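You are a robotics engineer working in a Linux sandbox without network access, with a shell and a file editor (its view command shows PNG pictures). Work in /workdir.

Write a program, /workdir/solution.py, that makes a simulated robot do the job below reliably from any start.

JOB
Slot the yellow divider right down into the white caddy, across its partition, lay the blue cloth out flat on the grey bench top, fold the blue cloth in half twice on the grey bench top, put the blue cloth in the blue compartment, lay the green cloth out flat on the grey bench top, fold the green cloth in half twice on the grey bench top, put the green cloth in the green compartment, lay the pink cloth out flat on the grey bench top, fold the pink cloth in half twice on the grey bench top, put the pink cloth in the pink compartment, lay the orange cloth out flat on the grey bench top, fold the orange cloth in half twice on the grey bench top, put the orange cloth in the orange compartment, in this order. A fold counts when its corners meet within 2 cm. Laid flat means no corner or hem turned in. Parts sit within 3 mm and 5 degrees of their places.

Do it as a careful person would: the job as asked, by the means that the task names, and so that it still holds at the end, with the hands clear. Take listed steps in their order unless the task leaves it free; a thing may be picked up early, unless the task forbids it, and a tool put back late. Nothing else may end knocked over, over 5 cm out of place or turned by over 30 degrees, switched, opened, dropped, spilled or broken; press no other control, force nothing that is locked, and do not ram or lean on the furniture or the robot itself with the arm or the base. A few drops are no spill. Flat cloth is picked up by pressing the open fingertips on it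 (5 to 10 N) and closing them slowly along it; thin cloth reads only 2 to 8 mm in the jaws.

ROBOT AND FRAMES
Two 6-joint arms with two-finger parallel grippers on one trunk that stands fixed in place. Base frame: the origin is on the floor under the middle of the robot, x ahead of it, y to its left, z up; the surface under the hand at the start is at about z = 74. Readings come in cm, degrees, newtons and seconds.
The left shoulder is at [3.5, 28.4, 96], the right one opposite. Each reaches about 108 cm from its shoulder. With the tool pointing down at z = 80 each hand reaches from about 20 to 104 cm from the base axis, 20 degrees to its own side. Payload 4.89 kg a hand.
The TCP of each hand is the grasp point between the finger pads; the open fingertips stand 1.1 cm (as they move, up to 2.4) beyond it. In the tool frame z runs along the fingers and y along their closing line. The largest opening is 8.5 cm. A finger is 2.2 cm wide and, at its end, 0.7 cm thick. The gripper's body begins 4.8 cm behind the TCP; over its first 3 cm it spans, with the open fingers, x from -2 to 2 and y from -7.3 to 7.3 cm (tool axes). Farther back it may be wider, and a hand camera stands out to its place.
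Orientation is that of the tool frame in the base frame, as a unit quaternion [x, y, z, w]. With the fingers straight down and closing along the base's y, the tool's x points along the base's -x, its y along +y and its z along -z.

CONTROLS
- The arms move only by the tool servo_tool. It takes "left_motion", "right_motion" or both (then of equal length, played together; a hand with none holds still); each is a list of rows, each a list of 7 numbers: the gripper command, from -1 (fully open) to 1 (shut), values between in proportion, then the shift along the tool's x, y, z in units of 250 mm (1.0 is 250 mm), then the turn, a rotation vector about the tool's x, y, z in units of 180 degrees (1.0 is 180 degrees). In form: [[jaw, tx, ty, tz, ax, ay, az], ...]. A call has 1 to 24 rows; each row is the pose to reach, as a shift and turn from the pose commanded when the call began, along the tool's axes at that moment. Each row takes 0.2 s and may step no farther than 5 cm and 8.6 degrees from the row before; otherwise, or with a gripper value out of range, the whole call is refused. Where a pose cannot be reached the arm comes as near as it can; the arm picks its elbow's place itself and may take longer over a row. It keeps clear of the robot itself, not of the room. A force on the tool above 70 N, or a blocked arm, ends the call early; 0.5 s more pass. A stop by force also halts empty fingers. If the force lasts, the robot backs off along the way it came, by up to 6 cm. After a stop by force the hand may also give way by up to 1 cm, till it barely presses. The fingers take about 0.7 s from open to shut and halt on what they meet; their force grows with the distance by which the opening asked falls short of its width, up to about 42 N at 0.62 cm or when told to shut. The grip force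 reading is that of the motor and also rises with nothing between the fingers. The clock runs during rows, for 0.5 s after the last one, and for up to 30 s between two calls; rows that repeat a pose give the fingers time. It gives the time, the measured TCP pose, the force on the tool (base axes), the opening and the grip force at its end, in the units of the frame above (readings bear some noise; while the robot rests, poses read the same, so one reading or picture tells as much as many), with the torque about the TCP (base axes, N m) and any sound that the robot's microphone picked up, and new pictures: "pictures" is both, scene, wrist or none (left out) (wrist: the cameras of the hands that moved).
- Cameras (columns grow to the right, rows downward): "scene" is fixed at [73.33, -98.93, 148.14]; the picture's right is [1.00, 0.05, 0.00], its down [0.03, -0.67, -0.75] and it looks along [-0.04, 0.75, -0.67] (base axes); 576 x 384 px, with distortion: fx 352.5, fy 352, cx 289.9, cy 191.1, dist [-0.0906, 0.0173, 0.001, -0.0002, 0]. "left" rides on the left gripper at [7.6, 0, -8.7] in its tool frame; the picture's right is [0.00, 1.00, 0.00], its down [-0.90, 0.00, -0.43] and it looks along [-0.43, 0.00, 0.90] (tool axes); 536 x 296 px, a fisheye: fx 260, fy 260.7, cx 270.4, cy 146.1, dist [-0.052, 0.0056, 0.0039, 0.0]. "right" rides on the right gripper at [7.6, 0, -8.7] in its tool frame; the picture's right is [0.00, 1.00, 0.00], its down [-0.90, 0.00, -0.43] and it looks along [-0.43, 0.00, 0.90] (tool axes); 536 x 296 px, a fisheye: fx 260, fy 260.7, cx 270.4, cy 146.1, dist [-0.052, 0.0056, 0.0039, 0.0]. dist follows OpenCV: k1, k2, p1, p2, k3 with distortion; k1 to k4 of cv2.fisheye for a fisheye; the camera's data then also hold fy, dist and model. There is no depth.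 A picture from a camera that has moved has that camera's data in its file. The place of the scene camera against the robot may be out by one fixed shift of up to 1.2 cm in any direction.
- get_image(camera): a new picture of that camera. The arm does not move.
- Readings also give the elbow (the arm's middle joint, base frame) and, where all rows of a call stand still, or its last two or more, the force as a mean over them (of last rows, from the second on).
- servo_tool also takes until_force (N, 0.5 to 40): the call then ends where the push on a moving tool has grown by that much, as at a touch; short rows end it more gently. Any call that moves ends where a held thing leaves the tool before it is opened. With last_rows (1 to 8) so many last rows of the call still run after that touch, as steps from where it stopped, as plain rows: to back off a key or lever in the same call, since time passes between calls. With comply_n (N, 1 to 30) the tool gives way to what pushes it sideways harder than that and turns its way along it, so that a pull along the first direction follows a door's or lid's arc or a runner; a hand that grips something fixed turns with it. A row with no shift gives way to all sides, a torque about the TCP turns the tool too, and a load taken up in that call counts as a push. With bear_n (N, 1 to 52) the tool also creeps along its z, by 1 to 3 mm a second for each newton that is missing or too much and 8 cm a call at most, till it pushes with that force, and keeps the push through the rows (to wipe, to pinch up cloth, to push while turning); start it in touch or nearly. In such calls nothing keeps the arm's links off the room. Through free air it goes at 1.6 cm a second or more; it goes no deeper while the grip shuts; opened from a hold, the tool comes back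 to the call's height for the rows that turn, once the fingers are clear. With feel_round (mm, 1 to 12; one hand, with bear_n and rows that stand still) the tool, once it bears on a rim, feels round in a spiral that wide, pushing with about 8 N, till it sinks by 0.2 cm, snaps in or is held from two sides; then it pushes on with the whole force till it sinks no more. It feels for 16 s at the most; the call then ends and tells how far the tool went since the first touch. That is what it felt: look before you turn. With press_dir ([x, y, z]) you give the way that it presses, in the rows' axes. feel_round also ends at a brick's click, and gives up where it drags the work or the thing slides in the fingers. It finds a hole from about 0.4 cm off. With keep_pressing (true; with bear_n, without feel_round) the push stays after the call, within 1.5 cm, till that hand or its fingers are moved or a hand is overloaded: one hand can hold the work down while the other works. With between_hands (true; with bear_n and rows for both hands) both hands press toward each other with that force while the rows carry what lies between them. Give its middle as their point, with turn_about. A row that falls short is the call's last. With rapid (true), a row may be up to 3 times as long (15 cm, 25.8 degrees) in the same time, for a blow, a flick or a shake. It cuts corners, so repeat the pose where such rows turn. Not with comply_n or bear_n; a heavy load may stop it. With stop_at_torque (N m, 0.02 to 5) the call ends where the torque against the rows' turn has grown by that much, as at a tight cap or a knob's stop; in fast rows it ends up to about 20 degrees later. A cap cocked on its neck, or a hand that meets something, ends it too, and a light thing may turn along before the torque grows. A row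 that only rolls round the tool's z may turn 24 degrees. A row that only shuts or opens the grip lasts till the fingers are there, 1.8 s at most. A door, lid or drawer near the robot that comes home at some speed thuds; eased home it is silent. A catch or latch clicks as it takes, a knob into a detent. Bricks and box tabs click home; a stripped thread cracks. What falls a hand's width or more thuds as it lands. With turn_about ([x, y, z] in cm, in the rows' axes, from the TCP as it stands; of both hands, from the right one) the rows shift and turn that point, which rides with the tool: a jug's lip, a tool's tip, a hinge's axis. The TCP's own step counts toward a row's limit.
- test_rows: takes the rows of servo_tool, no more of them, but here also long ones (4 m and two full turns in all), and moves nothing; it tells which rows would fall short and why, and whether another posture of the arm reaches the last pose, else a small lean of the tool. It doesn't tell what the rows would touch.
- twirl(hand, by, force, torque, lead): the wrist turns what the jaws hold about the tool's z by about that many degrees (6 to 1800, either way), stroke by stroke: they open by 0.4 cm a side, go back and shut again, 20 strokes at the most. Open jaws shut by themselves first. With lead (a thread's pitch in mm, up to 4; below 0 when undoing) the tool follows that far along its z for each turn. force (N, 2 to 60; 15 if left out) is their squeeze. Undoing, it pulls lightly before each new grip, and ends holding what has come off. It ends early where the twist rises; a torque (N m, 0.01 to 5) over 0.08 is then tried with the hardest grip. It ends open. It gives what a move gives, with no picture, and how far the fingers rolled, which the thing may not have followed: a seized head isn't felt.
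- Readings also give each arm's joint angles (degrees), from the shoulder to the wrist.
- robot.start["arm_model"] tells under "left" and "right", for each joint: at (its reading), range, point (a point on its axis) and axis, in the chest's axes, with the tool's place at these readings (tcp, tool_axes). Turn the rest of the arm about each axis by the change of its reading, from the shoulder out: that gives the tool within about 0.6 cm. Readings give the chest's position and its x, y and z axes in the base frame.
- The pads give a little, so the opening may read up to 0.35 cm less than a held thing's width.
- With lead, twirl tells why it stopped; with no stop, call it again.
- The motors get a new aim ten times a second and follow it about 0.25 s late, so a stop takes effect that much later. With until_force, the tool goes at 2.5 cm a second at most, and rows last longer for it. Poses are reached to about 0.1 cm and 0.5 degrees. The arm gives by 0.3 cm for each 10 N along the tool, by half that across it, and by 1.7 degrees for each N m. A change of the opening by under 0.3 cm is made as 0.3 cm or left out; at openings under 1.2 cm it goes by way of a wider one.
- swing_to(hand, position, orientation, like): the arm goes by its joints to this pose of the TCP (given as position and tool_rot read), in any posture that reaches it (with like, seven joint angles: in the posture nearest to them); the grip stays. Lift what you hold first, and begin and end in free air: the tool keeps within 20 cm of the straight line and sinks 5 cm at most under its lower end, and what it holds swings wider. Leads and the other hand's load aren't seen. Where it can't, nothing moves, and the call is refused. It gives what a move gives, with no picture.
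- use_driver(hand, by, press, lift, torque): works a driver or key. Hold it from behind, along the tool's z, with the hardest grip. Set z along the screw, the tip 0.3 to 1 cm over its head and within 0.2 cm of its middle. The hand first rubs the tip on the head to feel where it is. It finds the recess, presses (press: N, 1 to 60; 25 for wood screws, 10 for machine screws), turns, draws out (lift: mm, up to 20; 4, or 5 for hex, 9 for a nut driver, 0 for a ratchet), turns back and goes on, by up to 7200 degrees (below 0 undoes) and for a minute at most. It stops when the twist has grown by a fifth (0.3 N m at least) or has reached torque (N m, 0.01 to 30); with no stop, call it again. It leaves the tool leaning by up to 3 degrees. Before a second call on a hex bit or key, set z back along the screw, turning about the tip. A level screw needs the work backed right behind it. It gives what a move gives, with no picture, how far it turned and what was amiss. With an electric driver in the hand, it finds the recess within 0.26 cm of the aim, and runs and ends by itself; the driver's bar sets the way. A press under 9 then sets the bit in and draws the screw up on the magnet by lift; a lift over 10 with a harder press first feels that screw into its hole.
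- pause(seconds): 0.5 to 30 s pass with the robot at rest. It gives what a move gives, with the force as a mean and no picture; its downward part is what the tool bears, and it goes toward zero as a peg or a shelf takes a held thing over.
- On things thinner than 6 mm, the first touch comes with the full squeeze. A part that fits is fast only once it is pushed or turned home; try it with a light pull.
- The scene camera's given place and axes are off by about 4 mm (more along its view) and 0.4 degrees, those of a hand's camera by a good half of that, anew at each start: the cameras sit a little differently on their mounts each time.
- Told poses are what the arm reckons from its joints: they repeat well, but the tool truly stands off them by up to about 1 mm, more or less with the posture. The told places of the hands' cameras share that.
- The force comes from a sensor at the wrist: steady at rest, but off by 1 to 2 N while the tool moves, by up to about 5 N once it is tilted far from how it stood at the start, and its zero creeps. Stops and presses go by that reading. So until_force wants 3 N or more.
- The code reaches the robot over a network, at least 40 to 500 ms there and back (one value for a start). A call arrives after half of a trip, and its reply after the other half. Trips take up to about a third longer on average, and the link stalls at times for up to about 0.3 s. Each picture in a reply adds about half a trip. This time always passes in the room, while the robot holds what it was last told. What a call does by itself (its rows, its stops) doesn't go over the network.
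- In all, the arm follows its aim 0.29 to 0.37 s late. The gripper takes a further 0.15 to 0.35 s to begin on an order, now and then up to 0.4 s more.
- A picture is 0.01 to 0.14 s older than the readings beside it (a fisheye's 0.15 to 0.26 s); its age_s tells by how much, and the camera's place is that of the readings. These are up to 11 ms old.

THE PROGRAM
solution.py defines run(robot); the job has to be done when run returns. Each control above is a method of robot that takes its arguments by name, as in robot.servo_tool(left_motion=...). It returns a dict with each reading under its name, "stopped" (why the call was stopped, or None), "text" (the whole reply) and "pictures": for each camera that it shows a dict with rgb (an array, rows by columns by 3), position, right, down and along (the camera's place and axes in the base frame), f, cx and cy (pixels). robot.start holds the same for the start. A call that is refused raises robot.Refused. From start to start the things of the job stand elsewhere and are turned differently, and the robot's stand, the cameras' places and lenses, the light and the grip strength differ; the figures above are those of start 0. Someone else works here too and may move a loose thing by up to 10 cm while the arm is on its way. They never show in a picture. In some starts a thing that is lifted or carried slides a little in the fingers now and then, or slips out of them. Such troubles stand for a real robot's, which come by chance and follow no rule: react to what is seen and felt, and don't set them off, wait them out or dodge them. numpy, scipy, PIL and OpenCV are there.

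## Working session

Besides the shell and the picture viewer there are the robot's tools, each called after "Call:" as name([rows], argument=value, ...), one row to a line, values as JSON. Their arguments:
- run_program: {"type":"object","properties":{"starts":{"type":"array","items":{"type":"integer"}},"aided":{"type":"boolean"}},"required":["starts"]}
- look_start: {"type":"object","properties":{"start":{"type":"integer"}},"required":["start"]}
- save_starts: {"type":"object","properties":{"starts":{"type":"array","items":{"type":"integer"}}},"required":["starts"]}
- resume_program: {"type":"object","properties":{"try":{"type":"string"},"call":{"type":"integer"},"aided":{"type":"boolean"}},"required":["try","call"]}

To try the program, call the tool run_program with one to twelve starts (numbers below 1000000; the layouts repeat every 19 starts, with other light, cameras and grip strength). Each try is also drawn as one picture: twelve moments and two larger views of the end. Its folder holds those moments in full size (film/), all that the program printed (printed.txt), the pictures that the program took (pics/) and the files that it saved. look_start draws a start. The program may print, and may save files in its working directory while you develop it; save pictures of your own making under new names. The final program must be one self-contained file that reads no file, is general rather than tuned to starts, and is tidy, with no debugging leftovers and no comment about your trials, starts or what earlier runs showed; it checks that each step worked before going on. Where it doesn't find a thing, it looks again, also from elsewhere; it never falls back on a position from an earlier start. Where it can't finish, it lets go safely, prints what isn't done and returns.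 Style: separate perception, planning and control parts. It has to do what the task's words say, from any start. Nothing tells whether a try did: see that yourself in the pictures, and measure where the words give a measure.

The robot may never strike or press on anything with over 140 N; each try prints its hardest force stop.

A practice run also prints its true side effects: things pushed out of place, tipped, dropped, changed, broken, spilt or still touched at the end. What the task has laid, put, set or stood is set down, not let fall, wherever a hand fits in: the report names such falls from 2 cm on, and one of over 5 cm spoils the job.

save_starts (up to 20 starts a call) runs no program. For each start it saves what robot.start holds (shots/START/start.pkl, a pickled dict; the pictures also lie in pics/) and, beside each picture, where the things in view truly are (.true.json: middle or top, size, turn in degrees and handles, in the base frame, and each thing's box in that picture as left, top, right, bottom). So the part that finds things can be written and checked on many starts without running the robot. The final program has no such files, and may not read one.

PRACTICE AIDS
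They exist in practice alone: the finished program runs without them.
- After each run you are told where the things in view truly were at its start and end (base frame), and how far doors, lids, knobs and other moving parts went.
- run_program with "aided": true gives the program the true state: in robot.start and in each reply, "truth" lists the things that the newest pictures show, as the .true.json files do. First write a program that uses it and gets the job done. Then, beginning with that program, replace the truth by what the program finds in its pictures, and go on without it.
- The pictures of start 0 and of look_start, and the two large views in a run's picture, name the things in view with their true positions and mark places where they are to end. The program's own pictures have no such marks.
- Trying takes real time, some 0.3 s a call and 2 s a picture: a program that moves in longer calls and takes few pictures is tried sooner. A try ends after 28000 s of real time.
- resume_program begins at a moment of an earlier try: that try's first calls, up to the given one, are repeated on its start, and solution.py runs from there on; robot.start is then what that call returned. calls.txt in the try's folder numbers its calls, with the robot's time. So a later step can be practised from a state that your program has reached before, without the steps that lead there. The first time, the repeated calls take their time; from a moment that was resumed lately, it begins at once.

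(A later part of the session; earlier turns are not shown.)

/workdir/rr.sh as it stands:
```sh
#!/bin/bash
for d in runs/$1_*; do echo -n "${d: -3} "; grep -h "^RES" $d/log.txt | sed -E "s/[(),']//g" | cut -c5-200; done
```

Call:
run_program(starts=[209,229,211,212,213,215,216,218,220,222,226,227], aided=true)

```text
start 209: the program ran to its end; ended at 186 s after 81 calls; force stops 0; side effects: none; picture: runs/035_start209/film.png
truly, at the start (base frame, cm): yellow divider middle [64.0, -21.0, 77.2], turned -90.0 degrees; blue cloth middle [54.8, 20.2, 75.8], its own corners [[59.8, 21.9, 74.1], [52.1, 24.3, 74.1], [45.1, 11.2, 74.3], [65.0, 14.9, 74.1]], 36% lying open; grey bench top top [70.0, -12.7, 74.0], turned -90.0 degrees; blue compartment top [55.6, -33.6, 74.4], turned -90.0 degrees; green cloth middle [74.4, 30.7, 75.7], its own corners [[78.0, 31.1, 74.1], [74.8, 24.8, 74.1], [80.7, 28.3, 77.3], [77.4, 41.4, 74.1]], 24% lying open; green compartment top [55.6, -50.4, 74.4], turned -90.0 degrees; pink cloth middle [86.8, 13.5, 75.4], its own corners [[82.6, 21.9, 74.1], [83.2, 12.2, 74.1], [92.4, 2.2, 74.1], [97.4, 11.3, 74.5]], 29% lying open; pink compartment top [72.4, -33.6, 74.4], turned -90.0 degrees; orange cloth middle [86.2, -12.5, 75.5], its own corners [[84.2, -3.5, 74.1], [90.4, -11.4, 74.1], [91.0, -22.7, 74.5], [74.4, -9.6, 74.1]], 38% lying open; orange compartment top [72.4, -50.4, 74.4], turned -90.0 degrees; white cloth caddy middle [64.0, -42.0, 76.0], turned -90.0 degrees; divider stand middle [64.0, -21.0, 75.1], turned -90.0 degrees
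truly, at the end (base frame, cm): yellow divider middle [64.0, -21.0, 77.2], turned -90.0 degrees; blue cloth middle [56.0, -33.4, 74.8], its own corners [[50.5, -27.4, 76.5], [50.8, -27.9, 74.7], [50.0, -27.7, 74.8], [49.6, -27.9, 75.7]], 26% lying open; grey bench top top [70.0, -12.7, 74.0], turned -90.0 degrees; blue compartment top [55.6, -33.6, 74.4], turned -90.0 degrees; green cloth middle [74.4, 30.7, 75.7], its own corners [[78.0, 31.1, 74.1], [74.8, 24.8, 74.1], [80.7, 28.2, 77.2], [77.4, 41.4, 74.1]], 24% lying open; green compartment top [55.6, -50.4, 74.4], turned -90.0 degrees; pink cloth middle [86.8, 13.5, 75.3], its own corners [[82.6, 21.9, 74.1], [83.2, 12.2, 74.1], [92.4, 2.2, 74.1], [97.4, 11.3, 74.5]], 29% lying open; pink compartment top [72.4, -33.6, 74.4], turned -90.0 degrees; orange cloth middle [86.2, -12.5, 75.5], its own corners [[84.2, -3.5, 74.1], [90.4, -11.4, 74.1], [91.0, -22.7, 74.5], [74.4, -9.6, 74.1]], 38% lying open; orange compartment top [72.4, -50.4, 74.4], turned -90.0 degrees; divider stand middle [64.0, -21.0, 75.1], turned -90.0 degrees; white cloth caddy middle [64.0, -42.0, 76.0], turned -90.0 degrees

start 229: the program ran to its end; ended at 191 s after 75 calls; force stops 0; side effects: none; picture: runs/035_start229/film.png
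truly, at the start (base frame, cm): yellow divider middle [64.0, -16.0, 77.2], turned -90.0 degrees; blue cloth middle [54.8, 25.2, 75.8], its own corners [[59.8, 26.9, 74.1], [52.1, 29.3, 74.1], [45.1, 16.2, 74.3], [65.0, 19.9, 74.1]], 36% lying open; grey bench top top [70.0, -7.7, 74.0], turned -90.0 degrees; blue compartment top [55.6, -28.6, 74.4], turned -90.0 degrees; green cloth middle [74.2, 36.4, 75.7], its own corners [[77.2, 35.9, 74.1], [71.4, 27.7, 76.2], [79.7, 33.1, 78.0], [76.8, 47.6, 74.1]], 25% lying open; green compartment top [55.6, -45.4, 74.4], turned -90.0 degrees; pink cloth middle [90.0, 17.8, 75.4], its own corners [[85.2, 23.8, 74.1], [84.4, 16.0, 74.1], [97.6, 8.1, 74.1], [98.3, 11.3, 74.2]], 26% lying open; pink compartment top [72.4, -28.6, 74.4], turned -90.0 degrees; orange cloth middle [86.2, -7.5, 75.5], its own corners [[84.2, 1.5, 74.1], [90.4, -6.4, 74.1], [91.0, -17.7, 74.5], [74.4, -4.6, 74.1]], 38% lying open; orange compartment top [72.4, -45.4, 74.4], turned -90.0 degrees; divider stand middle [64.0, -16.0, 75.1], turned -90.0 degrees; white cloth caddy middle [64.0, -37.0, 76.0], turned -90.0 degrees
truly, at the end (base frame, cm): yellow divider middle [64.0, -16.0, 77.2], turned -90.0 degrees; blue cloth middle [55.7, -28.4, 74.9], its own corners [[49.3, -22.5, 76.1], [51.0, -24.1, 74.5], [49.8, -23.0, 74.5], [49.3, -22.7, 75.2]], 26% lying open; grey bench top top [70.0, -7.7, 74.0], turned -90.0 degrees; blue compartment top [55.6, -28.6, 74.4], turned -90.0 degrees; green cloth middle [74.2, 36.4, 75.7], its own corners [[77.2, 35.9, 74.1], [71.4, 27.7, 76.2], [79.7, 33.1, 78.0], [76.8, 47.6, 74.1]], 25% lying open; green compartment top [55.6, -45.4, 74.4], turned -90.0 degrees; pink cloth middle [90.0, 17.8, 75.4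], its own corners [[85.2, 23.8, 74.1], [84.4, 16.0, 74.1], [97.6, 8.1, 74.1], [98.3, 11.3, 74.2]], 26% lying open; pink compartment top [72.4, -28.6, 74.4], turned -90.0 degrees; orange cloth middle [86.2, -7.5, 75.5], its own corners [[84.2, 1.5, 74.1], [90.4, -6.4, 74.1], [91.0, -17.7, 74.5], [74.4, -4.6, 74.1]], 38% lying open; orange compartment top [72.4, -45.4, 74.4], turned -90.0 degrees; divider stand middle [64.0, -16.0, 75.1], turned -90.0 degrees; white cloth caddy middle [64.0, -37.0, 76.0], turned -90.0 degrees

start 211: the program ran to its end; ended at 180 s after 73 calls; force stops 0; side effects: none; picture: runs/035_start211/film.png
truly, at the start (base frame, cm): yellow divider middle [59.0, -21.0, 77.2], turned -90.0 degrees; blue cloth middle [49.8, 20.2, 75.8], its own corners [[54.8, 21.9, 74.1], [47.1, 24.3, 74.1], [40.1, 11.2, 74.3], [60.0, 14.9, 74.1]], 36% lying open; grey bench top top [65.0, -12.7, 74.0], turned -90.0 degrees; blue compartment top [50.6, -33.6, 74.4], turned -90.0 degrees; green cloth middle [69.5, 30.8, 75.8], its own corners [[71.9, 30.5, 74.1], [69.9, 24.2, 74.3], [74.8, 31.1, 78.0], [73.6, 40.7, 74.1]], 22% lying open; green compartment top [50.6, -50.4, 74.4], turned -90.0 degrees; pink cloth middle [82.7, 11.2, 75.4], its own corners [[78.9, 18.0, 74.1], [79.5, 10.2, 74.1], [89.2, -0.3, 74.1], [80.2, 9.1, 75.0]], 22% lying open; pink compartment top [67.4, -33.6, 74.4], turned -90.0 degrees; orange cloth middle [81.2, -12.5, 75.5], its own corners [[79.2, -3.5, 74.1], [85.4, -11.4, 74.1], [86.0, -22.7, 74.5], [69.4, -9.6, 74.1]], 38% lying open; orange compartment top [67.4, -50.4, 74.4], turned -90.0 degrees; divider stand middle [59.0, -21.0, 75.1], turned -90.0 degrees; white cloth caddy middle [59.0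, -42.0, 76.0], turned -90.0 degrees
truly, at the end (base frame, cm): yellow divider middle [59.0, -21.0, 77.2], turned -90.0 degrees; blue cloth middle [50.6, -33.8, 74.8], its own corners [[45.7, -27.5, 76.5], [46.1, -29.0, 74.5], [44.8, -27.8, 74.5], [44.7, -28.3, 76.2]], 27% lying open; grey bench top top [65.0, -12.7, 74.0], turned -90.0 degrees; blue compartment top [50.6, -33.6, 74.4], turned -90.0 degrees; green cloth middle [69.5, 30.8, 75.8], its own corners [[71.9, 30.5, 74.1], [69.9, 24.2, 74.3], [74.8, 31.1, 78.0], [73.6, 40.7, 74.1]], 22% lying open; green compartment top [50.6, -50.4, 74.4], turned -90.0 degrees; pink cloth middle [82.7, 11.2, 75.4], its own corners [[78.9, 18.0, 74.1], [79.5, 10.2, 74.1], [89.2, -0.3, 74.1], [80.3, 9.1, 75.0]], 22% lying open; pink compartment top [67.4, -33.6, 74.4], turned -90.0 degrees; orange cloth middle [81.2, -12.5, 75.5], its own corners [[79.2, -3.5, 74.1], [85.4, -11.4, 74.1], [86.0, -22.7, 74.5], [69.4, -9.6, 74.1]], 38% lying open; orange compartment top [67.4, -50.4, 74.4], turned -90.0 degrees; divider stand middle [59.0, -21.0, 75.1], turned -90.0 degrees; white cloth caddy middle [59.0, -42.0, 76.0], turned -90.0 degrees

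start 212: the program ran to its end; ended at 199 s after 78 calls; force stops 0; side effects: none; picture: runs/035_start212/film.png
truly, at the start (base frame, cm): yellow divider middle [49.0, -21.0, 77.2], turned -90.0 degrees; blue cloth middle [39.7, 20.2, 75.8], its own corners [[44.8, 21.9, 74.1], [37.1, 24.3, 74.1], [30.1, 11.2, 74.3], [50.0, 14.9, 74.1]], 36% lying open; grey bench top top [55.0, -12.7, 74.0], turned -90.0 degrees; blue compartment top [40.6, -33.6, 74.4], turned -90.0 degrees; green cloth middle [60.5, 28.4, 75.6], its own corners [[64.4, 20.8, 74.1], [68.2, 32.6, 75.7], [51.0, 37.6, 74.1], [49.9, 19.9, 76.7]], 46% lying open; green compartment top [40.6, -50.4, 74.4], turned -90.0 degrees; pink cloth middle [67.0, 11.4, 75.5], its own corners [[63.3, 19.5, 74.1], [63.6, 12.1, 74.1], [72.3, -0.1, 74.1], [75.3, 4.7, 74.8]], 24% lying open; pink compartment top [57.4, -33.6, 74.4], turned -90.0 degrees; orange cloth middle [71.2, -12.5, 75.5], its own corners [[69.2, -3.4, 74.1], [75.4, -11.4, 74.1], [76.0, -22.7, 74.5], [59.4, -9.6, 74.1]], 38% lying open; orange compartment top [57.4, -50.4, 74.4], turned -90.0 degrees; white cloth caddy middle [49.0, -42.0, 76.0], turned -90.0 degrees; divider stand middle [49.0, -21.0, 75.1], turned -90.0 degrees
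truly, at the end (base frame, cm): yellow divider middle [49.0, -21.0, 77.2], turned -90.0 degrees; blue cloth middle [39.9, -33.9, 74.8], its own corners [[46.1, -28.7, 74.5], [45.7, -28.4, 75.6], [46.0, -28.6, 75.8], [46.0, -29.3, 74.7]], 26% lying open; grey bench top top [55.0, -12.7, 74.0], turned -90.0 degrees; blue compartment top [40.6, -33.6, 74.4], turned -90.0 degrees; green cloth middle [60.5, 28.4, 75.6], its own corners [[64.4, 20.8, 74.1], [68.2, 32.6, 75.7], [51.0, 37.6, 74.1], [49.9, 19.9, 76.8]], 46% lying open; green compartment top [40.6, -50.4, 74.4], turned -90.0 degrees; pink cloth middle [67.0, 11.3, 75.3], its own corners [[63.3, 19.5, 74.1], [63.6, 12.1, 74.1], [72.2, -0.1, 74.1], [74.5, 3.4, 75.1]], 24% lying open; pink compartment top [57.4, -33.6, 74.4], turned -90.0 degrees; orange cloth middle [71.2, -12.5, 75.5], its own corners [[69.2, -3.4, 74.1], [75.4, -11.4, 74.1], [76.0, -22.7, 74.5], [59.4, -9.6, 74.1]], 38% lying open; orange compartment top [57.4, -50.4, 74.4], turned -90.0 degrees; white cloth caddy middle [49.0, -42.0, 76.0], turned -90.0 degrees; divider stand middle [49.0, -21.0, 75.1], turned -90.0 degrees

start 213: the program ran to its end; ended at 169 s after 73 calls; force stops 0; side effects: none; picture: runs/035_start213/film.png
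truly, at the start (base frame, cm): yellow divider middle [54.0, -21.0, 77.2], turned -90.0 degrees; blue cloth middle [44.7, 20.2, 75.8], its own corners [[49.8, 21.9, 74.1], [42.1, 24.3, 74.1], [35.1, 11.2, 74.3], [55.0, 14.9, 74.1]], 36% lying open; grey bench top top [60.0, -12.7, 74.0], turned -90.0 degrees; blue compartment top [45.6, -33.6, 74.4], turned -90.0 degrees; green cloth middle [64.0, 30.7, 75.8], its own corners [[67.1, 31.2, 74.1], [64.9, 24.2, 74.1], [69.5, 27.5, 77.5], [69.0, 39.3, 74.1]], 23% lying open; green compartment top [45.6, -50.4, 74.4], turned -90.0 degrees; pink cloth middle [78.2, 12.8, 75.4], its own corners [[73.9, 19.5, 74.1], [71.7, 11.4, 74.1], [84.6, 2.1, 74.1], [87.1, 7.4, 74.5]], 29% lying open; pink compartment top [62.4, -33.6, 74.4], turned -90.0 degrees; orange cloth middle [76.2, -12.5, 75.5], its own corners [[74.2, -3.4, 74.1], [80.4, -11.4, 74.1], [81.0, -22.7, 74.5], [64.4, -9.6, 74.1]], 38% lying open; orange compartment top [62.4, -50.4, 74.4], turned -90.0 degrees; white cloth caddy middle [54.0, -42.0, 76.0], turned -90.0 degrees; divider stand middle [54.0, -21.0, 75.1], turned -90.0 degrees
truly, at the end (base frame, cm): yellow divider middle [54.0, -21.0, 77.2], turned -90.0 degrees; blue cloth middle [45.7, -33.4, 74.8], its own corners [[40.6, -27.3, 76.8], [40.0, -28.6, 74.5], [39.9, -27.6, 74.9], [40.1, -27.9, 76.9]], 25% lying open; grey bench top top [60.0, -12.7, 74.0], turned -90.0 degrees; blue compartment top [45.6, -33.6, 74.4], turned -90.0 degrees; green cloth middle [64.0, 30.7, 75.8], its own corners [[67.1, 31.2, 74.1], [64.9, 24.2, 74.1], [69.5, 27.5, 77.5], [69.0, 39.3, 74.1]], 23% lying open; green compartment top [45.6, -50.4, 74.4], turned -90.0 degrees; pink cloth middle [78.3, 12.8, 75.3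], its own corners [[73.9, 19.5, 74.1], [71.7, 11.4, 74.1], [84.6, 2.1, 74.1], [87.2, 7.4, 74.5]], 29% lying open; pink compartment top [62.4, -33.6, 74.4], turned -90.0 degrees; orange cloth middle [76.2, -12.5, 75.5], its own corners [[74.2, -3.4, 74.1], [80.4, -11.4, 74.1], [81.0, -22.7, 74.5], [64.4, -9.6, 74.1]], 38% lying open; orange compartment top [62.4, -50.4, 74.4], turned -90.0 degrees; divider stand middle [54.0, -21.0, 75.1], turned -90.0 degrees; white cloth caddy middle [54.0, -42.0, 76.0], turned -90.0 degrees

start 215: the program ran to its end; ended at 179 s after 74 calls; force stops 2, the hardest at 104 N; side effects: none; picture: runs/035_start215/film.png
truly, at the start (base frame, cm): yellow divider middle [64.0, -11.0, 77.2], turned -90.0 degrees; blue cloth middle [54.8, 30.2, 75.8], its own corners [[59.8, 31.9, 74.1], [52.1, 34.3, 74.1], [45.1, 21.2, 74.3], [65.0, 24.9, 74.1]], 36% lying open; grey bench top top [70.0, -2.7, 74.0], turned -90.0 degrees; blue compartment top [55.6, -23.6, 74.4], turned -90.0 degrees; green cloth middle [74.6, 41.8, 75.8], its own corners [[77.4, 41.0, 74.1], [74.8, 34.7, 75.9], [80.1, 39.5, 77.0], [76.5, 53.4, 74.1]], 23% lying open; green compartment top [55.6, -40.4, 74.4], turned -90.0 degrees; pink cloth middle [87.3, 23.2, 75.5], its own corners [[83.5, 29.7, 74.1], [82.3, 21.4, 74.1], [92.1, 11.0, 74.1], [97.1, 23.5, 74.5]], 30% lying open; pink compartment top [72.4, -23.6, 74.4], turned -90.0 degrees; orange cloth middle [86.2, -2.5, 75.5], its own corners [[84.2, 6.5, 74.1], [90.4, -1.4, 74.1], [91.0, -12.7, 74.5], [74.4, 0.4, 74.1]], 38% lying open; orange compartment top [72.4, -40.4, 74.4], turned -90.0 degrees; divider stand middle [64.0, -11.0, 75.1], turned -90.0 degrees; white cloth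 caddy middle [64.0, -32.0, 76.0], turned -90.0 degrees
truly, at the end (base frame, cm): yellow divider middle [64.0, -11.0, 77.2], turned -90.0 degrees; blue cloth middle [55.7, -22.9, 74.9], its own corners [[49.7, -16.7, 75.8], [50.8, -17.3, 74.5], [50.5, -17.3, 74.6], [49.3, -17.0, 74.8]], 27% lying open; grey bench top top [70.0, -2.7, 74.0], turned -90.0 degrees; blue compartment top [55.6, -23.6, 74.4], turned -90.0 degrees; green cloth middle [74.6, 41.8, 75.8], its own corners [[77.4, 41.0, 74.1], [74.8, 34.7, 75.9], [80.1, 39.5, 77.0], [76.5, 53.4, 74.1]], 23% lying open; green compartment top [55.6, -40.4, 74.4], turned -90.0 degrees; pink cloth middle [87.3, 23.2, 75.5], its own corners [[83.5, 29.7, 74.1], [82.3, 21.4, 74.1], [92.1, 11.0, 74.1], [97.1, 23.5, 74.5]], 30% lying open; pink compartment top [72.4, -23.6, 74.4], turned -90.0 degrees; orange cloth middle [86.2, -2.5, 75.5], its own corners [[84.2, 6.5, 74.1], [90.4, -1.4, 74.1], [91.0, -12.7, 74.5], [74.4, 0.4, 74.1]], 38% lying open; orange compartment top [72.4, -40.4, 74.4], turned -90.0 degrees; white cloth caddy middle [64.0, -32.0, 76.0], turned -90.0 degrees; divider stand middle [64.0, -11.0, 75.1], turned -90.0 degrees

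start 216: the program ran to its end; ended at 158 s after 73 calls; force stops 0; side effects: none; picture: runs/035_start216/film.png
truly, at the start (base frame, cm): yellow divider middle [69.0, -21.0, 77.2], turned -90.0 degrees; blue cloth middle [59.8, 20.2, 75.8], its own corners [[64.8, 21.9, 74.1], [57.1, 24.3, 74.1], [50.1, 11.2, 74.3], [70.0, 14.9, 74.1]], 36% lying open; grey bench top top [75.0, -12.7, 74.0], turned -90.0 degrees; blue compartment top [60.6, -33.6, 74.4], turned -90.0 degrees; green cloth middle [78.9, 31.6, 75.9], its own corners [[82.5, 31.7, 74.1], [79.4, 25.6, 77.6], [84.2, 27.3, 76.5], [82.5, 41.9, 74.1]], 23% lying open; green compartment top [60.6, -50.4, 74.4], turned -90.0 degrees; pink cloth middle [89.5, 9.6, 75.3], its own corners [[85.5, 15.8, 74.3], [85.7, 7.3, 74.1], [94.9, -1.4, 74.1], [100.4, 7.4, 74.3]], 29% lying open; pink compartment top [77.4, -33.6, 74.4], turned -90.0 degrees; orange cloth middle [91.2, -12.5, 75.5], its own corners [[89.2, -3.5, 74.1], [95.4, -11.4, 74.1], [96.0, -22.7, 74.5], [79.4, -9.6, 74.1]], 38% lying open; orange compartment top [77.4, -50.4, 74.4], turned -90.0 degrees; white cloth caddy middle [69.0, -42.0, 76.0], turned -90.0 degrees; divider stand middle [69.0, -21.0, 75.1], turned -90.0 degrees
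truly, at the end (base frame, cm): yellow divider middle [69.0, -21.0, 77.2], turned -90.0 degrees; blue cloth middle [61.1, -33.9, 74.8], its own corners [[55.5, -27.6, 76.2], [55.7, -28.4, 74.5], [55.3, -28.1, 74.6], [54.9, -27.9, 75.2]], 27% lying open; grey bench top top [75.0, -12.7, 74.0], turned -90.0 degrees; blue compartment top [60.6, -33.6, 74.4], turned -90.0 degrees; green cloth middle [78.9, 31.6, 75.9], its own corners [[82.5, 31.7, 74.1], [79.4, 25.6, 77.6], [84.2, 27.3, 76.5], [82.5, 41.9, 74.1]], 23% lying open; green compartment top [60.6, -50.4, 74.4], turned -90.0 degrees; pink cloth middle [89.5, 9.6, 75.3], its own corners [[85.5, 15.8, 74.3], [85.8, 7.3, 74.1], [94.9, -1.4, 74.1], [100.4, 7.3, 74.3]], 30% lying open; pink compartment top [77.4, -33.6, 74.4], turned -90.0 degrees; orange cloth middle [91.2, -12.5, 75.5], its own corners [[89.2, -3.4, 74.1], [95.4, -11.4, 74.1], [96.0, -22.7, 74.5], [79.4, -9.6, 74.1]], 38% lying open; orange compartment top [77.4, -50.4, 74.4], turned -90.0 degrees; divider stand middle [69.0, -21.0, 75.1], turned -90.0 degrees; white cloth caddy middle [69.0, -42.0, 76.0], turned -90.0 degrees

start 218: the program ran to its end; ended at 171 s after 74 calls; force stops 0; side effects: none; picture: runs/035_start218/film.png
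truly, at the start (base frame, cm): yellow divider middle [54.0, -16.0, 77.2], turned -90.0 degrees; blue cloth middle [44.8, 25.2, 75.8], its own corners [[49.8, 26.9, 74.1], [42.1, 29.3, 74.1], [35.1, 16.2, 74.3], [55.0, 19.9, 74.1]], 36% lying open; grey bench top top [60.0, -7.7, 74.0], turned -90.0 degrees; blue compartment top [45.6, -28.6, 74.4], turned -90.0 degrees; green cloth middle [63.8, 36.5, 75.6], its own corners [[67.5, 36.3, 74.1], [65.3, 29.6, 74.3], [69.4, 35.0, 77.9], [67.6, 46.0, 74.1]], 23% lying open; green compartment top [45.6, -45.4, 74.4], turned -90.0 degrees; pink cloth middle [76.7, 16.8, 75.6], its own corners [[73.0, 23.8, 74.1], [71.7, 15.9, 74.1], [82.7, 5.8, 74.1], [85.5, 11.7, 75.4]], 24% lying open; pink compartment top [62.4, -28.6, 74.4], turned -90.0 degrees; orange cloth middle [76.2, -7.5, 75.5], its own corners [[74.2, 1.5, 74.1], [80.4, -6.4, 74.1], [81.0, -17.7, 74.5], [64.4, -4.6, 74.1]], 38% lying open; orange compartment top [62.4, -45.4, 74.4], turned -90.0 degrees; white cloth caddy middle [54.0, -37.0, 76.0], turned -90.0 degrees; divider stand middle [54.0, -16.0, 75.1], turned -90.0 degrees
truly, at the end (base frame, cm): yellow divider middle [54.0, -16.0, 77.2], turned -90.0 degrees; blue cloth middle [45.9, -28.5, 74.8], its own corners [[40.1, -22.7, 76.4], [40.2, -23.1, 74.5], [39.9, -22.9, 74.6], [39.3, -23.1, 74.8]], 26% lying open; grey bench top top [60.0, -7.7, 74.0], turned -90.0 degrees; blue compartment top [45.6, -28.6, 74.4], turned -90.0 degrees; green cloth middle [63.8, 36.5, 75.6], its own corners [[67.5, 36.3, 74.1], [65.3, 29.6, 74.3], [69.4, 35.0, 77.9], [67.6, 46.0, 74.1]], 23% lying open; green compartment top [45.6, -45.4, 74.4], turned -90.0 degrees; pink cloth middle [76.7, 16.9, 75.5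], its own corners [[73.0, 23.8, 74.1], [71.7, 15.9, 74.1], [82.7, 5.8, 74.1], [85.6, 11.7, 75.3]], 24% lying open; pink compartment top [62.4, -28.6, 74.4], turned -90.0 degrees; orange cloth middle [76.2, -7.5, 75.5], its own corners [[74.2, 1.5, 74.1], [80.4, -6.4, 74.1], [81.0, -17.7, 74.5], [64.4, -4.6, 74.1]], 38% lying open; orange compartment top [62.4, -45.4, 74.4], turned -90.0 degrees; divider stand middle [54.0, -16.0, 75.1], turned -90.0 degrees; white cloth caddy middle [54.0, -37.0, 76.0], turned -90.0 degrees

start 220: the program ran to its end; ended at 180 s after 74 calls; force stops 0; side effects: none; picture: runs/035_start220/film.png
truly, at the start (base frame, cm): yellow divider middle [64.0, -26.0, 77.2], turned -90.0 degrees; blue cloth middle [54.7, 15.2, 75.8], its own corners [[59.8, 16.9, 74.1], [52.1, 19.4, 74.1], [45.1, 6.2, 74.3], [65.0, 9.9, 74.1]], 36% lying open; grey bench top top [70.0, -17.7, 74.0], turned -90.0 degrees; blue compartment top [55.6, -38.6, 74.4], turned -90.0 degrees; green cloth middle [74.5, 26.7, 75.8], its own corners [[77.3, 26.2, 74.1], [75.3, 19.3, 74.4], [79.8, 23.8, 78.0], [75.1, 38.8, 74.1]], 23% lying open; green compartment top [55.6, -55.4, 74.4], turned -90.0 degrees; pink cloth middle [85.3, 7.6, 75.2], its own corners [[81.3, 14.0, 74.1], [80.4, 6.9, 74.1], [90.2, -4.0, 74.1], [94.1, 2.7, 75.3]], 25% lying open; pink compartment top [72.4, -38.6, 74.4], turned -90.0 degrees; orange cloth middle [86.2, -17.5, 75.5], its own corners [[84.2, -8.4, 74.1], [90.4, -16.4, 74.1], [91.0, -27.7, 74.5], [74.4, -14.6, 74.1]], 38% lying open; orange compartment top [72.4, -55.4, 74.4], turned -90.0 degrees; divider stand middle [64.0, -26.0, 75.1], turned -90.0 degrees; white cloth caddy middle [64.0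, -47.0, 76.0], turned -90.0 degrees
truly, at the end (base frame, cm): yellow divider middle [64.0, -26.0, 77.2], turned -90.0 degrees; blue cloth middle [56.2, -38.9, 74.8], its own corners [[50.8, -32.7, 76.5], [51.6, -34.6, 74.5], [50.3, -33.3, 74.5], [50.0, -33.0, 75.2]], 27% lying open; grey bench top top [70.0, -17.7, 74.0], turned -90.0 degrees; blue compartment top [55.6, -38.6, 74.4], turned -90.0 degrees; green cloth middle [74.5, 26.7, 75.8], its own corners [[77.3, 26.2, 74.1], [75.3, 19.3, 74.4], [79.8, 23.8, 78.0], [75.1, 38.8, 74.1]], 23% lying open; green compartment top [55.6, -55.4, 74.4], turned -90.0 degrees; pink cloth middle [85.3, 7.6, 75.2], its own corners [[81.3, 14.0, 74.1], [80.2, 7.0, 74.1], [90.2, -4.0, 74.1], [94.1, 2.7, 75.2]], 26% lying open; pink compartment top [72.4, -38.6, 74.4], turned -90.0 degrees; orange cloth middle [86.2, -17.5, 75.5], its own corners [[84.2, -8.4, 74.1], [90.4, -16.4, 74.1], [91.0, -27.7, 74.5], [74.4, -14.6, 74.1]], 38% lying open; orange compartment top [72.4, -55.4, 74.4], turned -90.0 degrees; divider stand middle [64.0, -26.0, 75.1], turned -90.0 degrees; white cloth caddy middle [64.0, -47.0, 76.0], turned -90.0 degrees

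start 222: the program ran to its end; ended at 206 s after 80 calls; force stops 0; side effects: none; picture: runs/035_start222/film.png
truly, at the start (base frame, cm): yellow divider middle [69.0, -16.0, 77.2], turned -90.0 degrees; blue cloth middle [59.7, 25.2, 75.8], its own corners [[64.8, 26.9, 74.1], [57.1, 29.4, 74.1], [50.1, 16.2, 74.3], [70.0, 19.9, 74.1]], 36% lying open; grey bench top top [75.0, -7.7, 74.0], turned -90.0 degrees; blue compartment top [60.6, -28.6, 74.4], turned -90.0 degrees; green cloth middle [78.7, 36.3, 75.7], its own corners [[82.2, 36.0, 74.1], [80.5, 29.7, 74.4], [83.6, 34.7, 79.4], [82.6, 47.0, 74.1]], 27% lying open; green compartment top [60.6, -45.4, 74.4], turned -90.0 degrees; pink cloth middle [92.3, 18.5, 75.3], its own corners [[86.2, 22.8, 74.3], [85.2, 16.6, 74.1], [100.9, 10.0, 74.1], [101.8, 12.9, 74.2]], 27% lying open; pink compartment top [77.4, -28.6, 74.4], turned -90.0 degrees; orange cloth middle [91.2, -7.5, 75.5], its own corners [[89.2, 1.6, 74.1], [95.4, -6.4, 74.1], [96.0, -17.7, 74.5], [79.4, -4.6, 74.1]], 38% lying open; orange compartment top [77.4, -45.4, 74.4], turned -90.0 degrees; white cloth caddy middle [69.0, -37.0, 76.0], turned -90.0 degrees; divider stand middle [69.0, -16.0, 75.1], turned -90.0 degrees
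truly, at the end (base frame, cm): yellow divider middle [69.0, -16.0, 77.2], turned -90.0 degrees; blue cloth middle [61.0, -28.5, 74.8], its own corners [[55.0, -22.8, 76.3], [56.1, -24.6, 74.5], [54.8, -23.2, 74.5], [54.7, -23.1, 75.5]], 26% lying open; grey bench top top [75.0, -7.7, 74.0], turned -90.0 degrees; blue compartment top [60.6, -28.6, 74.4], turned -90.0 degrees; green cloth middle [78.7, 36.3, 75.7], its own corners [[82.2, 36.0, 74.1], [80.5, 29.7, 74.4], [83.6, 34.7, 79.4], [82.6, 47.0, 74.1]], 27% lying open; green compartment top [60.6, -45.4, 74.4], turned -90.0 degrees; pink cloth middle [92.3, 18.5, 75.3], its own corners [[86.2, 22.8, 74.3], [85.2, 16.6, 74.1], [100.9, 10.0, 74.1], [101.8, 12.9, 74.2]], 27% lying open; pink compartment top [77.4, -28.6, 74.4], turned -90.0 degrees; orange cloth middle [91.2, -7.5, 75.5], its own corners [[89.2, 1.6, 74.1], [95.4, -6.4, 74.1], [96.0, -17.7, 74.5], [79.4, -4.6, 74.1]], 38% lying open; orange compartment top [77.4, -45.4, 74.4], turned -90.0 degrees; divider stand middle [69.0, -16.0, 75.1], turned -90.0 degrees; white cloth caddy middle [69.0, -37.0, 76.0], turned -90.0 degrees

start 226: the program ran to its end; ended at 210 s after 87 calls; force stops 0; side effects: none; picture: runs/035_start226/film.png
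truly, at the start (base frame, cm): yellow divider middle [54.0, -26.0, 77.2], turned -90.0 degrees; blue cloth middle [44.8, 15.2, 75.8], its own corners [[49.8, 16.9, 74.1], [42.1, 19.3, 74.1], [35.1, 6.2, 74.3], [55.0, 9.9, 74.1]], 36% lying open; grey bench top top [60.0, -17.7, 74.0], turned -90.0 degrees; blue compartment top [45.6, -38.6, 74.4], turned -90.0 degrees; green cloth middle [70.9, 23.4, 75.6], its own corners [[75.9, 22.5, 74.1], [68.7, 16.3, 74.1], [75.5, 20.4, 76.1], [79.1, 30.3, 74.1]], 25% lying open; green compartment top [45.6, -55.4, 74.4], turned -90.0 degrees; pink cloth middle [74.9, 4.0, 75.2], its own corners [[70.5, 10.0, 74.2], [66.8, 4.4, 74.1], [80.3, -7.6, 74.3], [82.1, -4.0, 74.2]], 28% lying open; pink compartment top [62.4, -38.6, 74.4], turned -90.0 degrees; orange cloth middle [76.2, -17.5, 75.5], its own corners [[74.2, -8.5, 74.1], [80.4, -16.4, 74.1], [81.0, -27.7, 74.5], [64.4, -14.6, 74.1]], 38% lying open; orange compartment top [62.4, -55.4, 74.4], turned -90.0 degrees; white cloth caddy middle [54.0, -47.0, 76.0], turned -90.0 degrees; divider stand middle [54.0, -26.0, 75.1], turned -90.0 degrees
truly, at the end (base frame, cm): yellow divider middle [54.0, -26.0, 77.2], turned -90.0 degrees; blue cloth middle [57.2, 15.5, 74.5], its own corners [[58.4, 22.8, 74.1], [59.0, 22.9, 76.1], [59.4, 23.0, 75.3], [57.8, 21.9, 74.3]], 27% lying open; grey bench top top [60.0, -17.7, 74.0], turned -90.0 degrees; blue compartment top [45.6, -38.6, 74.4], turned -90.0 degrees; green cloth middle [70.9, 23.4, 75.6], its own corners [[75.9, 22.4, 74.1], [68.7, 16.3, 74.1], [75.5, 20.6, 76.1], [79.1, 30.3, 74.1]], 25% lying open; green compartment top [45.6, -55.4, 74.4], turned -90.0 degrees; pink cloth middle [74.9, 4.0, 75.1], its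 own corners [[70.5, 10.0, 74.2], [66.8, 4.4, 74.1], [80.3, -7.6, 74.3], [82.1, -4.0, 74.2]], 28% lying open; pink compartment top [62.4, -38.6, 74.4], turned -90.0 degrees; orange cloth middle [76.2, -17.5, 75.5], its own corners [[74.2, -8.5, 74.1], [80.4, -16.4, 74.1], [81.0, -27.7, 74.5], [64.4, -14.6, 74.1]], 38% lying open; orange compartment top [62.4, -55.4, 74.4], turned -90.0 degrees; white cloth caddy middle [54.0, -47.0, 76.0], turned -90.0 degrees; divider stand middle [54.0, -26.0, 75.1], turned -90.0 degrees

start 227: the program ran to its end; ended at 189 s after 79 calls; force stops 0; side effects: none; picture: runs/035_start227/film.png
truly, at the start (base frame, cm): yellow divider middle [69.0, -31.0, 77.2], turned -90.0 degrees; blue cloth middle [59.8, 10.2, 75.8], its own corners [[64.8, 11.9, 74.1], [57.1, 14.4, 74.1], [50.1, 1.2, 74.3], [70.0, 4.9, 74.1]], 36% lying open; grey bench top top [75.0, -22.7, 74.0], turned -90.0 degrees; blue compartment top [60.6, -43.6, 74.4], turned -90.0 degrees; green cloth middle [78.9, 21.3, 75.7], its own corners [[82.6, 21.0, 74.1], [79.7, 14.3, 74.1], [84.7, 22.3, 79.0], [82.0, 32.5, 74.1]], 26% lying open; green compartment top [60.6, -60.4, 74.4], turned -90.0 degrees; pink cloth middle [90.8, 3.2, 75.5], its own corners [[84.7, 9.0, 74.5], [80.3, 3.9, 74.1], [98.4, -5.8, 74.1], [101.1, 4.2, 74.3]], 35% lying open; pink compartment top [77.4, -43.6, 74.4], turned -90.0 degrees; orange cloth middle [91.2, -22.5, 75.5], its own corners [[89.2, -13.4, 74.1], [95.4, -21.4, 74.1], [96.0, -32.7, 74.5], [79.5, -19.6, 74.1]], 38% lying open; orange compartment top [77.4, -60.4, 74.4], turned -90.0 degrees; divider stand middle [69.0, -31.0, 75.1], turned -90.0 degrees; white cloth caddy middle [69.0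, -52.0, 76.0], turned -90.0 degrees
truly, at the end (base frame, cm): yellow divider middle [69.0, -31.0, 77.2], turned -90.0 degrees; blue cloth middle [60.9, -44.0, 74.9], its own corners [[56.4, -37.1, 76.4], [56.2, -38.0, 74.6], [55.2, -37.9, 74.5], [55.9, -37.6, 74.5]], 26% lying open; grey bench top top [75.0, -22.7, 74.0], turned -90.0 degrees; blue compartment top [60.6, -43.6, 74.4], turned -90.0 degrees; green cloth middle [61.5, 8.4, 75.2], its own corners [[69.0, 6.5, 74.1], [64.6, 4.8, 74.1], [66.1, 4.7, 77.6], [68.0, 19.0, 74.1]], 29% lying open; green compartment top [60.6, -60.4, 74.4], turned -90.0 degrees; pink cloth middle [89.3, 2.8, 75.1], its own corners [[82.8, 8.8, 74.3], [76.0, 2.3, 74.2], [98.4, -5.6, 74.1], [101.1, 4.2, 74.3]], 41% lying open; pink compartment top [77.4, -43.6, 74.4], turned -90.0 degrees; orange cloth middle [91.2, -22.5, 75.5], its own corners [[89.2, -13.4, 74.1], [95.4, -21.4, 74.1], [96.0, -32.7, 74.5], [79.5, -19.6, 74.1]], 38% lying open; orange compartment top [77.4, -60.4, 74.4], turned -90.0 degrees; divider stand middle [69.0, -31.0, 75.1], turned -90.0 degrees; white cloth caddy middle [69.0, -52.0, 76.0], turned -90.0 degrees
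```

```bash
cd /workdir && ./rr.sh 035
```

```text
209 F 63 T40 0.61/0.49 M 1.1 2.0 [-0.8 0.2 0.2][-0.0 0.0 0.4] z[2.0 1.2 0.3 0.2] E-0.4 top 2.0
    c 70 0.4 0.35 [-0.2 -0.0 0.1 0.1] [2.6 2.7 0.5 0.4]
    M 1.3 1.9  [-0.2 -0.4] 2.8 81 M 1.2 1.9 [0.3 1.2 0.8][0.5 -0.0 0.2] z[2.5 1.7 0.8 0.7] [-0.2 -0.4] 2.5 E-1.0
211 F 55 T40 0.71/0.24 M 1.0 1.8 [-1.0 -0.3 -0.0][-0.1 -0.5 0.1] z[1.8 1.8 0.5 0.3] E-0.4 top 1.8
    c 62 0.65 0.41 [-0.1 -0.1 0.1 0.1] [2.6 2.7 0.5 -0.0]
    M 1.3 3.0  [-0.4 0.2] 3.5 73 M 1.8 2.5 [0.3 1.4 1.2][1.5 0.8 1.3] z[2.5 2.2 0.5 0.5] [-0.2 0.2] 2.5 E-1.0
212 F 60 T40 0.79/0.15 M 2.0 2.1 [-1.7 -1.0 -0.2][-0.9 -0.3 0.2] z[0.9 1.0 0.1 0.1] E-0.3 top 1.9
    c 67 0.4 0.55 [0.1 0.2 0.2 0.1] [1.5 1.7 0.1 0.0]
    M 0.9 1.8  [-0.8 0.3] 2.4 78 M 0.9 1.3 [-0.4 -0.1 -0.1][0.3 0.1 -0.6] z[1.6 1.8 0.7 0.5] [-0.7 0.3] 2.2 E-0.9
213 F 55 T40 0.99/0.48 M 1.6 2.3 [-1.6 -0.5 -0.3][-0.4 -0.3 0.2] z[1.9 1.8 0.4 0.3] E-0.4 top 1.9
    c 62 0.52 0.43 [-0.1 -0.2 0.1 0.6] [2.5 2.8 0.6 -0.5]
    M 1.2 3.0  [-0.2 -0.1] 3.4 73 M 1.4 2.7 [-0.6 -0.1 0.1][1.3 0.7 1.0] z[2.8 2.9 0.9 0.5] [0.0 -0.1] 2.9 E-0.1
215 F 57 T40 0.36/0.20 M 1.1 2.1 [0.5 1.1 0.2][-0.3 0.0 -0.1] z[2.1 1.6 0.2 0.1] E-0.3 top 2.1
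    c 64 0.65 0.41 [0.2 0.1 0.1 0.1] [3.1 1.7 0.6 0.4]
    M 1.4 1.6  [0.3 -0.7] 2.2 74 M 1.5 1.8 [1.2 1.5 0.3][0.5 0.2 -0.0] z[1.8 0.8 0.6 0.5] [0.6 -0.7] 2.2 E-0.1
216 F 55 T40 0.79/0.49 M 1.1 1.9 [-0.8 0.1 0.2][0.0 0.2 0.5] z[1.8 1.4 0.2 0.1] E-0.5 top 1.8
    c 62 0.4 0.49 [-0.2 0.1 0.1 0.1] [2.6 1.6 0.9 0.4]
    M 0.8 1.9  [-0.9 -0.1] 2.6 73 M 0.9 1.9 [0.2 0.8 0.4][0.8 0.5 0.3] z[2.2 1.2 0.6 0.5] [-0.7 -0.1] 2.2 E-0.9
218 F 56 T40 0.40/0.28 M 1.1 1.8 [-0.6 0.4 0.1][-0.1 -0.5 0.3] z[1.8 0.7 0.2 0.1] E-0.4 top 1.8
    c 63 0.52 0.44 [-0.2 0.1 0.1 0.1] [2.7 0.8 0.4 -0.1]
    M 1.0 2.4  [-0.3 -0.2] 2.9 74 M 0.9 1.9 [0.1 0.9 0.3][0.4 0.0 0.2] z[2.4 0.8 0.6 0.5] [-0.0 -0.2] 2.4 E-1.0
220 F 56 T40 0.37/0.28 M 1.2 2.2 [-0.9 0.2 0.3][0.1 0.1 0.4] z[2.0 1.0 0.2 0.1] E-0.3 top 2.0
    c 63 0.65 0.53 [-0.2 0.1 0.1 0.1] [2.8 2.1 0.5 -0.1]
    M 1.4 3.1  [-0.8 -0.2] 3.4 74 M 2.3 2.9 [0.8 1.6 1.3][1.9 1.6 1.3] z[2.5 1.2 0.5 0.5] [-0.5 -0.2] 2.5 E-0.8
222 F 63 T40 0.40/0.49 M 1.2 2.2 [-0.9 0.0 0.2][-0.1 0.0 0.5] z[1.9 1.4 0.1 0.1] E-0.1 top 1.9
    c 70 0.4 0.4 [-0.1 0.1 0.1 0.2] [2.3 1.5 0.1 -0.2]
    M 1.8 2.8  [-0.7 -0.3] 2.8 80 M 2.1 2.8 [1.1 1.4 1.3][1.8 1.5 1.4] z[2.3 1.5 0.5 0.5] [-0.4 -0.2] 2.3 E-0.9
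226 F 65 T10 0.41/0.55 M 1.3 2.0 [0.8 1.1 -0.1][-0.6 -0.5 -0.2] z[1.8 1.5 0.2 0.1] E-0.1 top 1.9
    c 72 0.52 0.3 [0.0 0.1 0.1 5.2] [2.2 1.8 0.2 -4.3]
    c 81 0.64 0.44 [-0.1 0.0 0.2 4.8] [1.9 1.4 0.1 -4.3]
solution.py" line 1347 in check_hold     raise Trouble"the fingers hold nothing" <run_path>.Trouble: the fingers hold nothing 
227 F 61 T40 0.32/0.17 M 1.7 2.3 [-1.2 -0.1 0.4][0.5 0.4 -0.0] z[1.8 0.6 0.3 0.2] E4.4 top 2.1
    c 68 0.65 0.48 [-0.1 0.1 0.1 0.1] [2.8 0.4 0.5 0.2]
    M 1.4 2.4  [-0.5 0.0] 2.6 79 M 1.4 2.4 [-0.1 0.3 1.0][0.9 0.4 0.0] z[2.4 0.5 0.5 0.6] [-0.4 0.2] 2.4 E-0.7
229 F 57 T40 0.96/0.39 M 0.6 1.7 [-0.2 0.3 0.2][-0.5 -0.1 0.0] z[1.8 1.3 0.4 0.2] E-0.4 top 1.8
    c 64 0.52 0.44 [-0.1 0.1 0.1 0.2] [2.8 1.9 0.4 0.3]
    M 1.2 2.8  [-0.4 -0.3] 3.4 75 M 2.3 2.8 [1.7 1.7 1.2][1.6 1.4 1.1] z[2.1 1.2 0.5 0.5] [0.0 -0.3] 2.1 E-0.8
```

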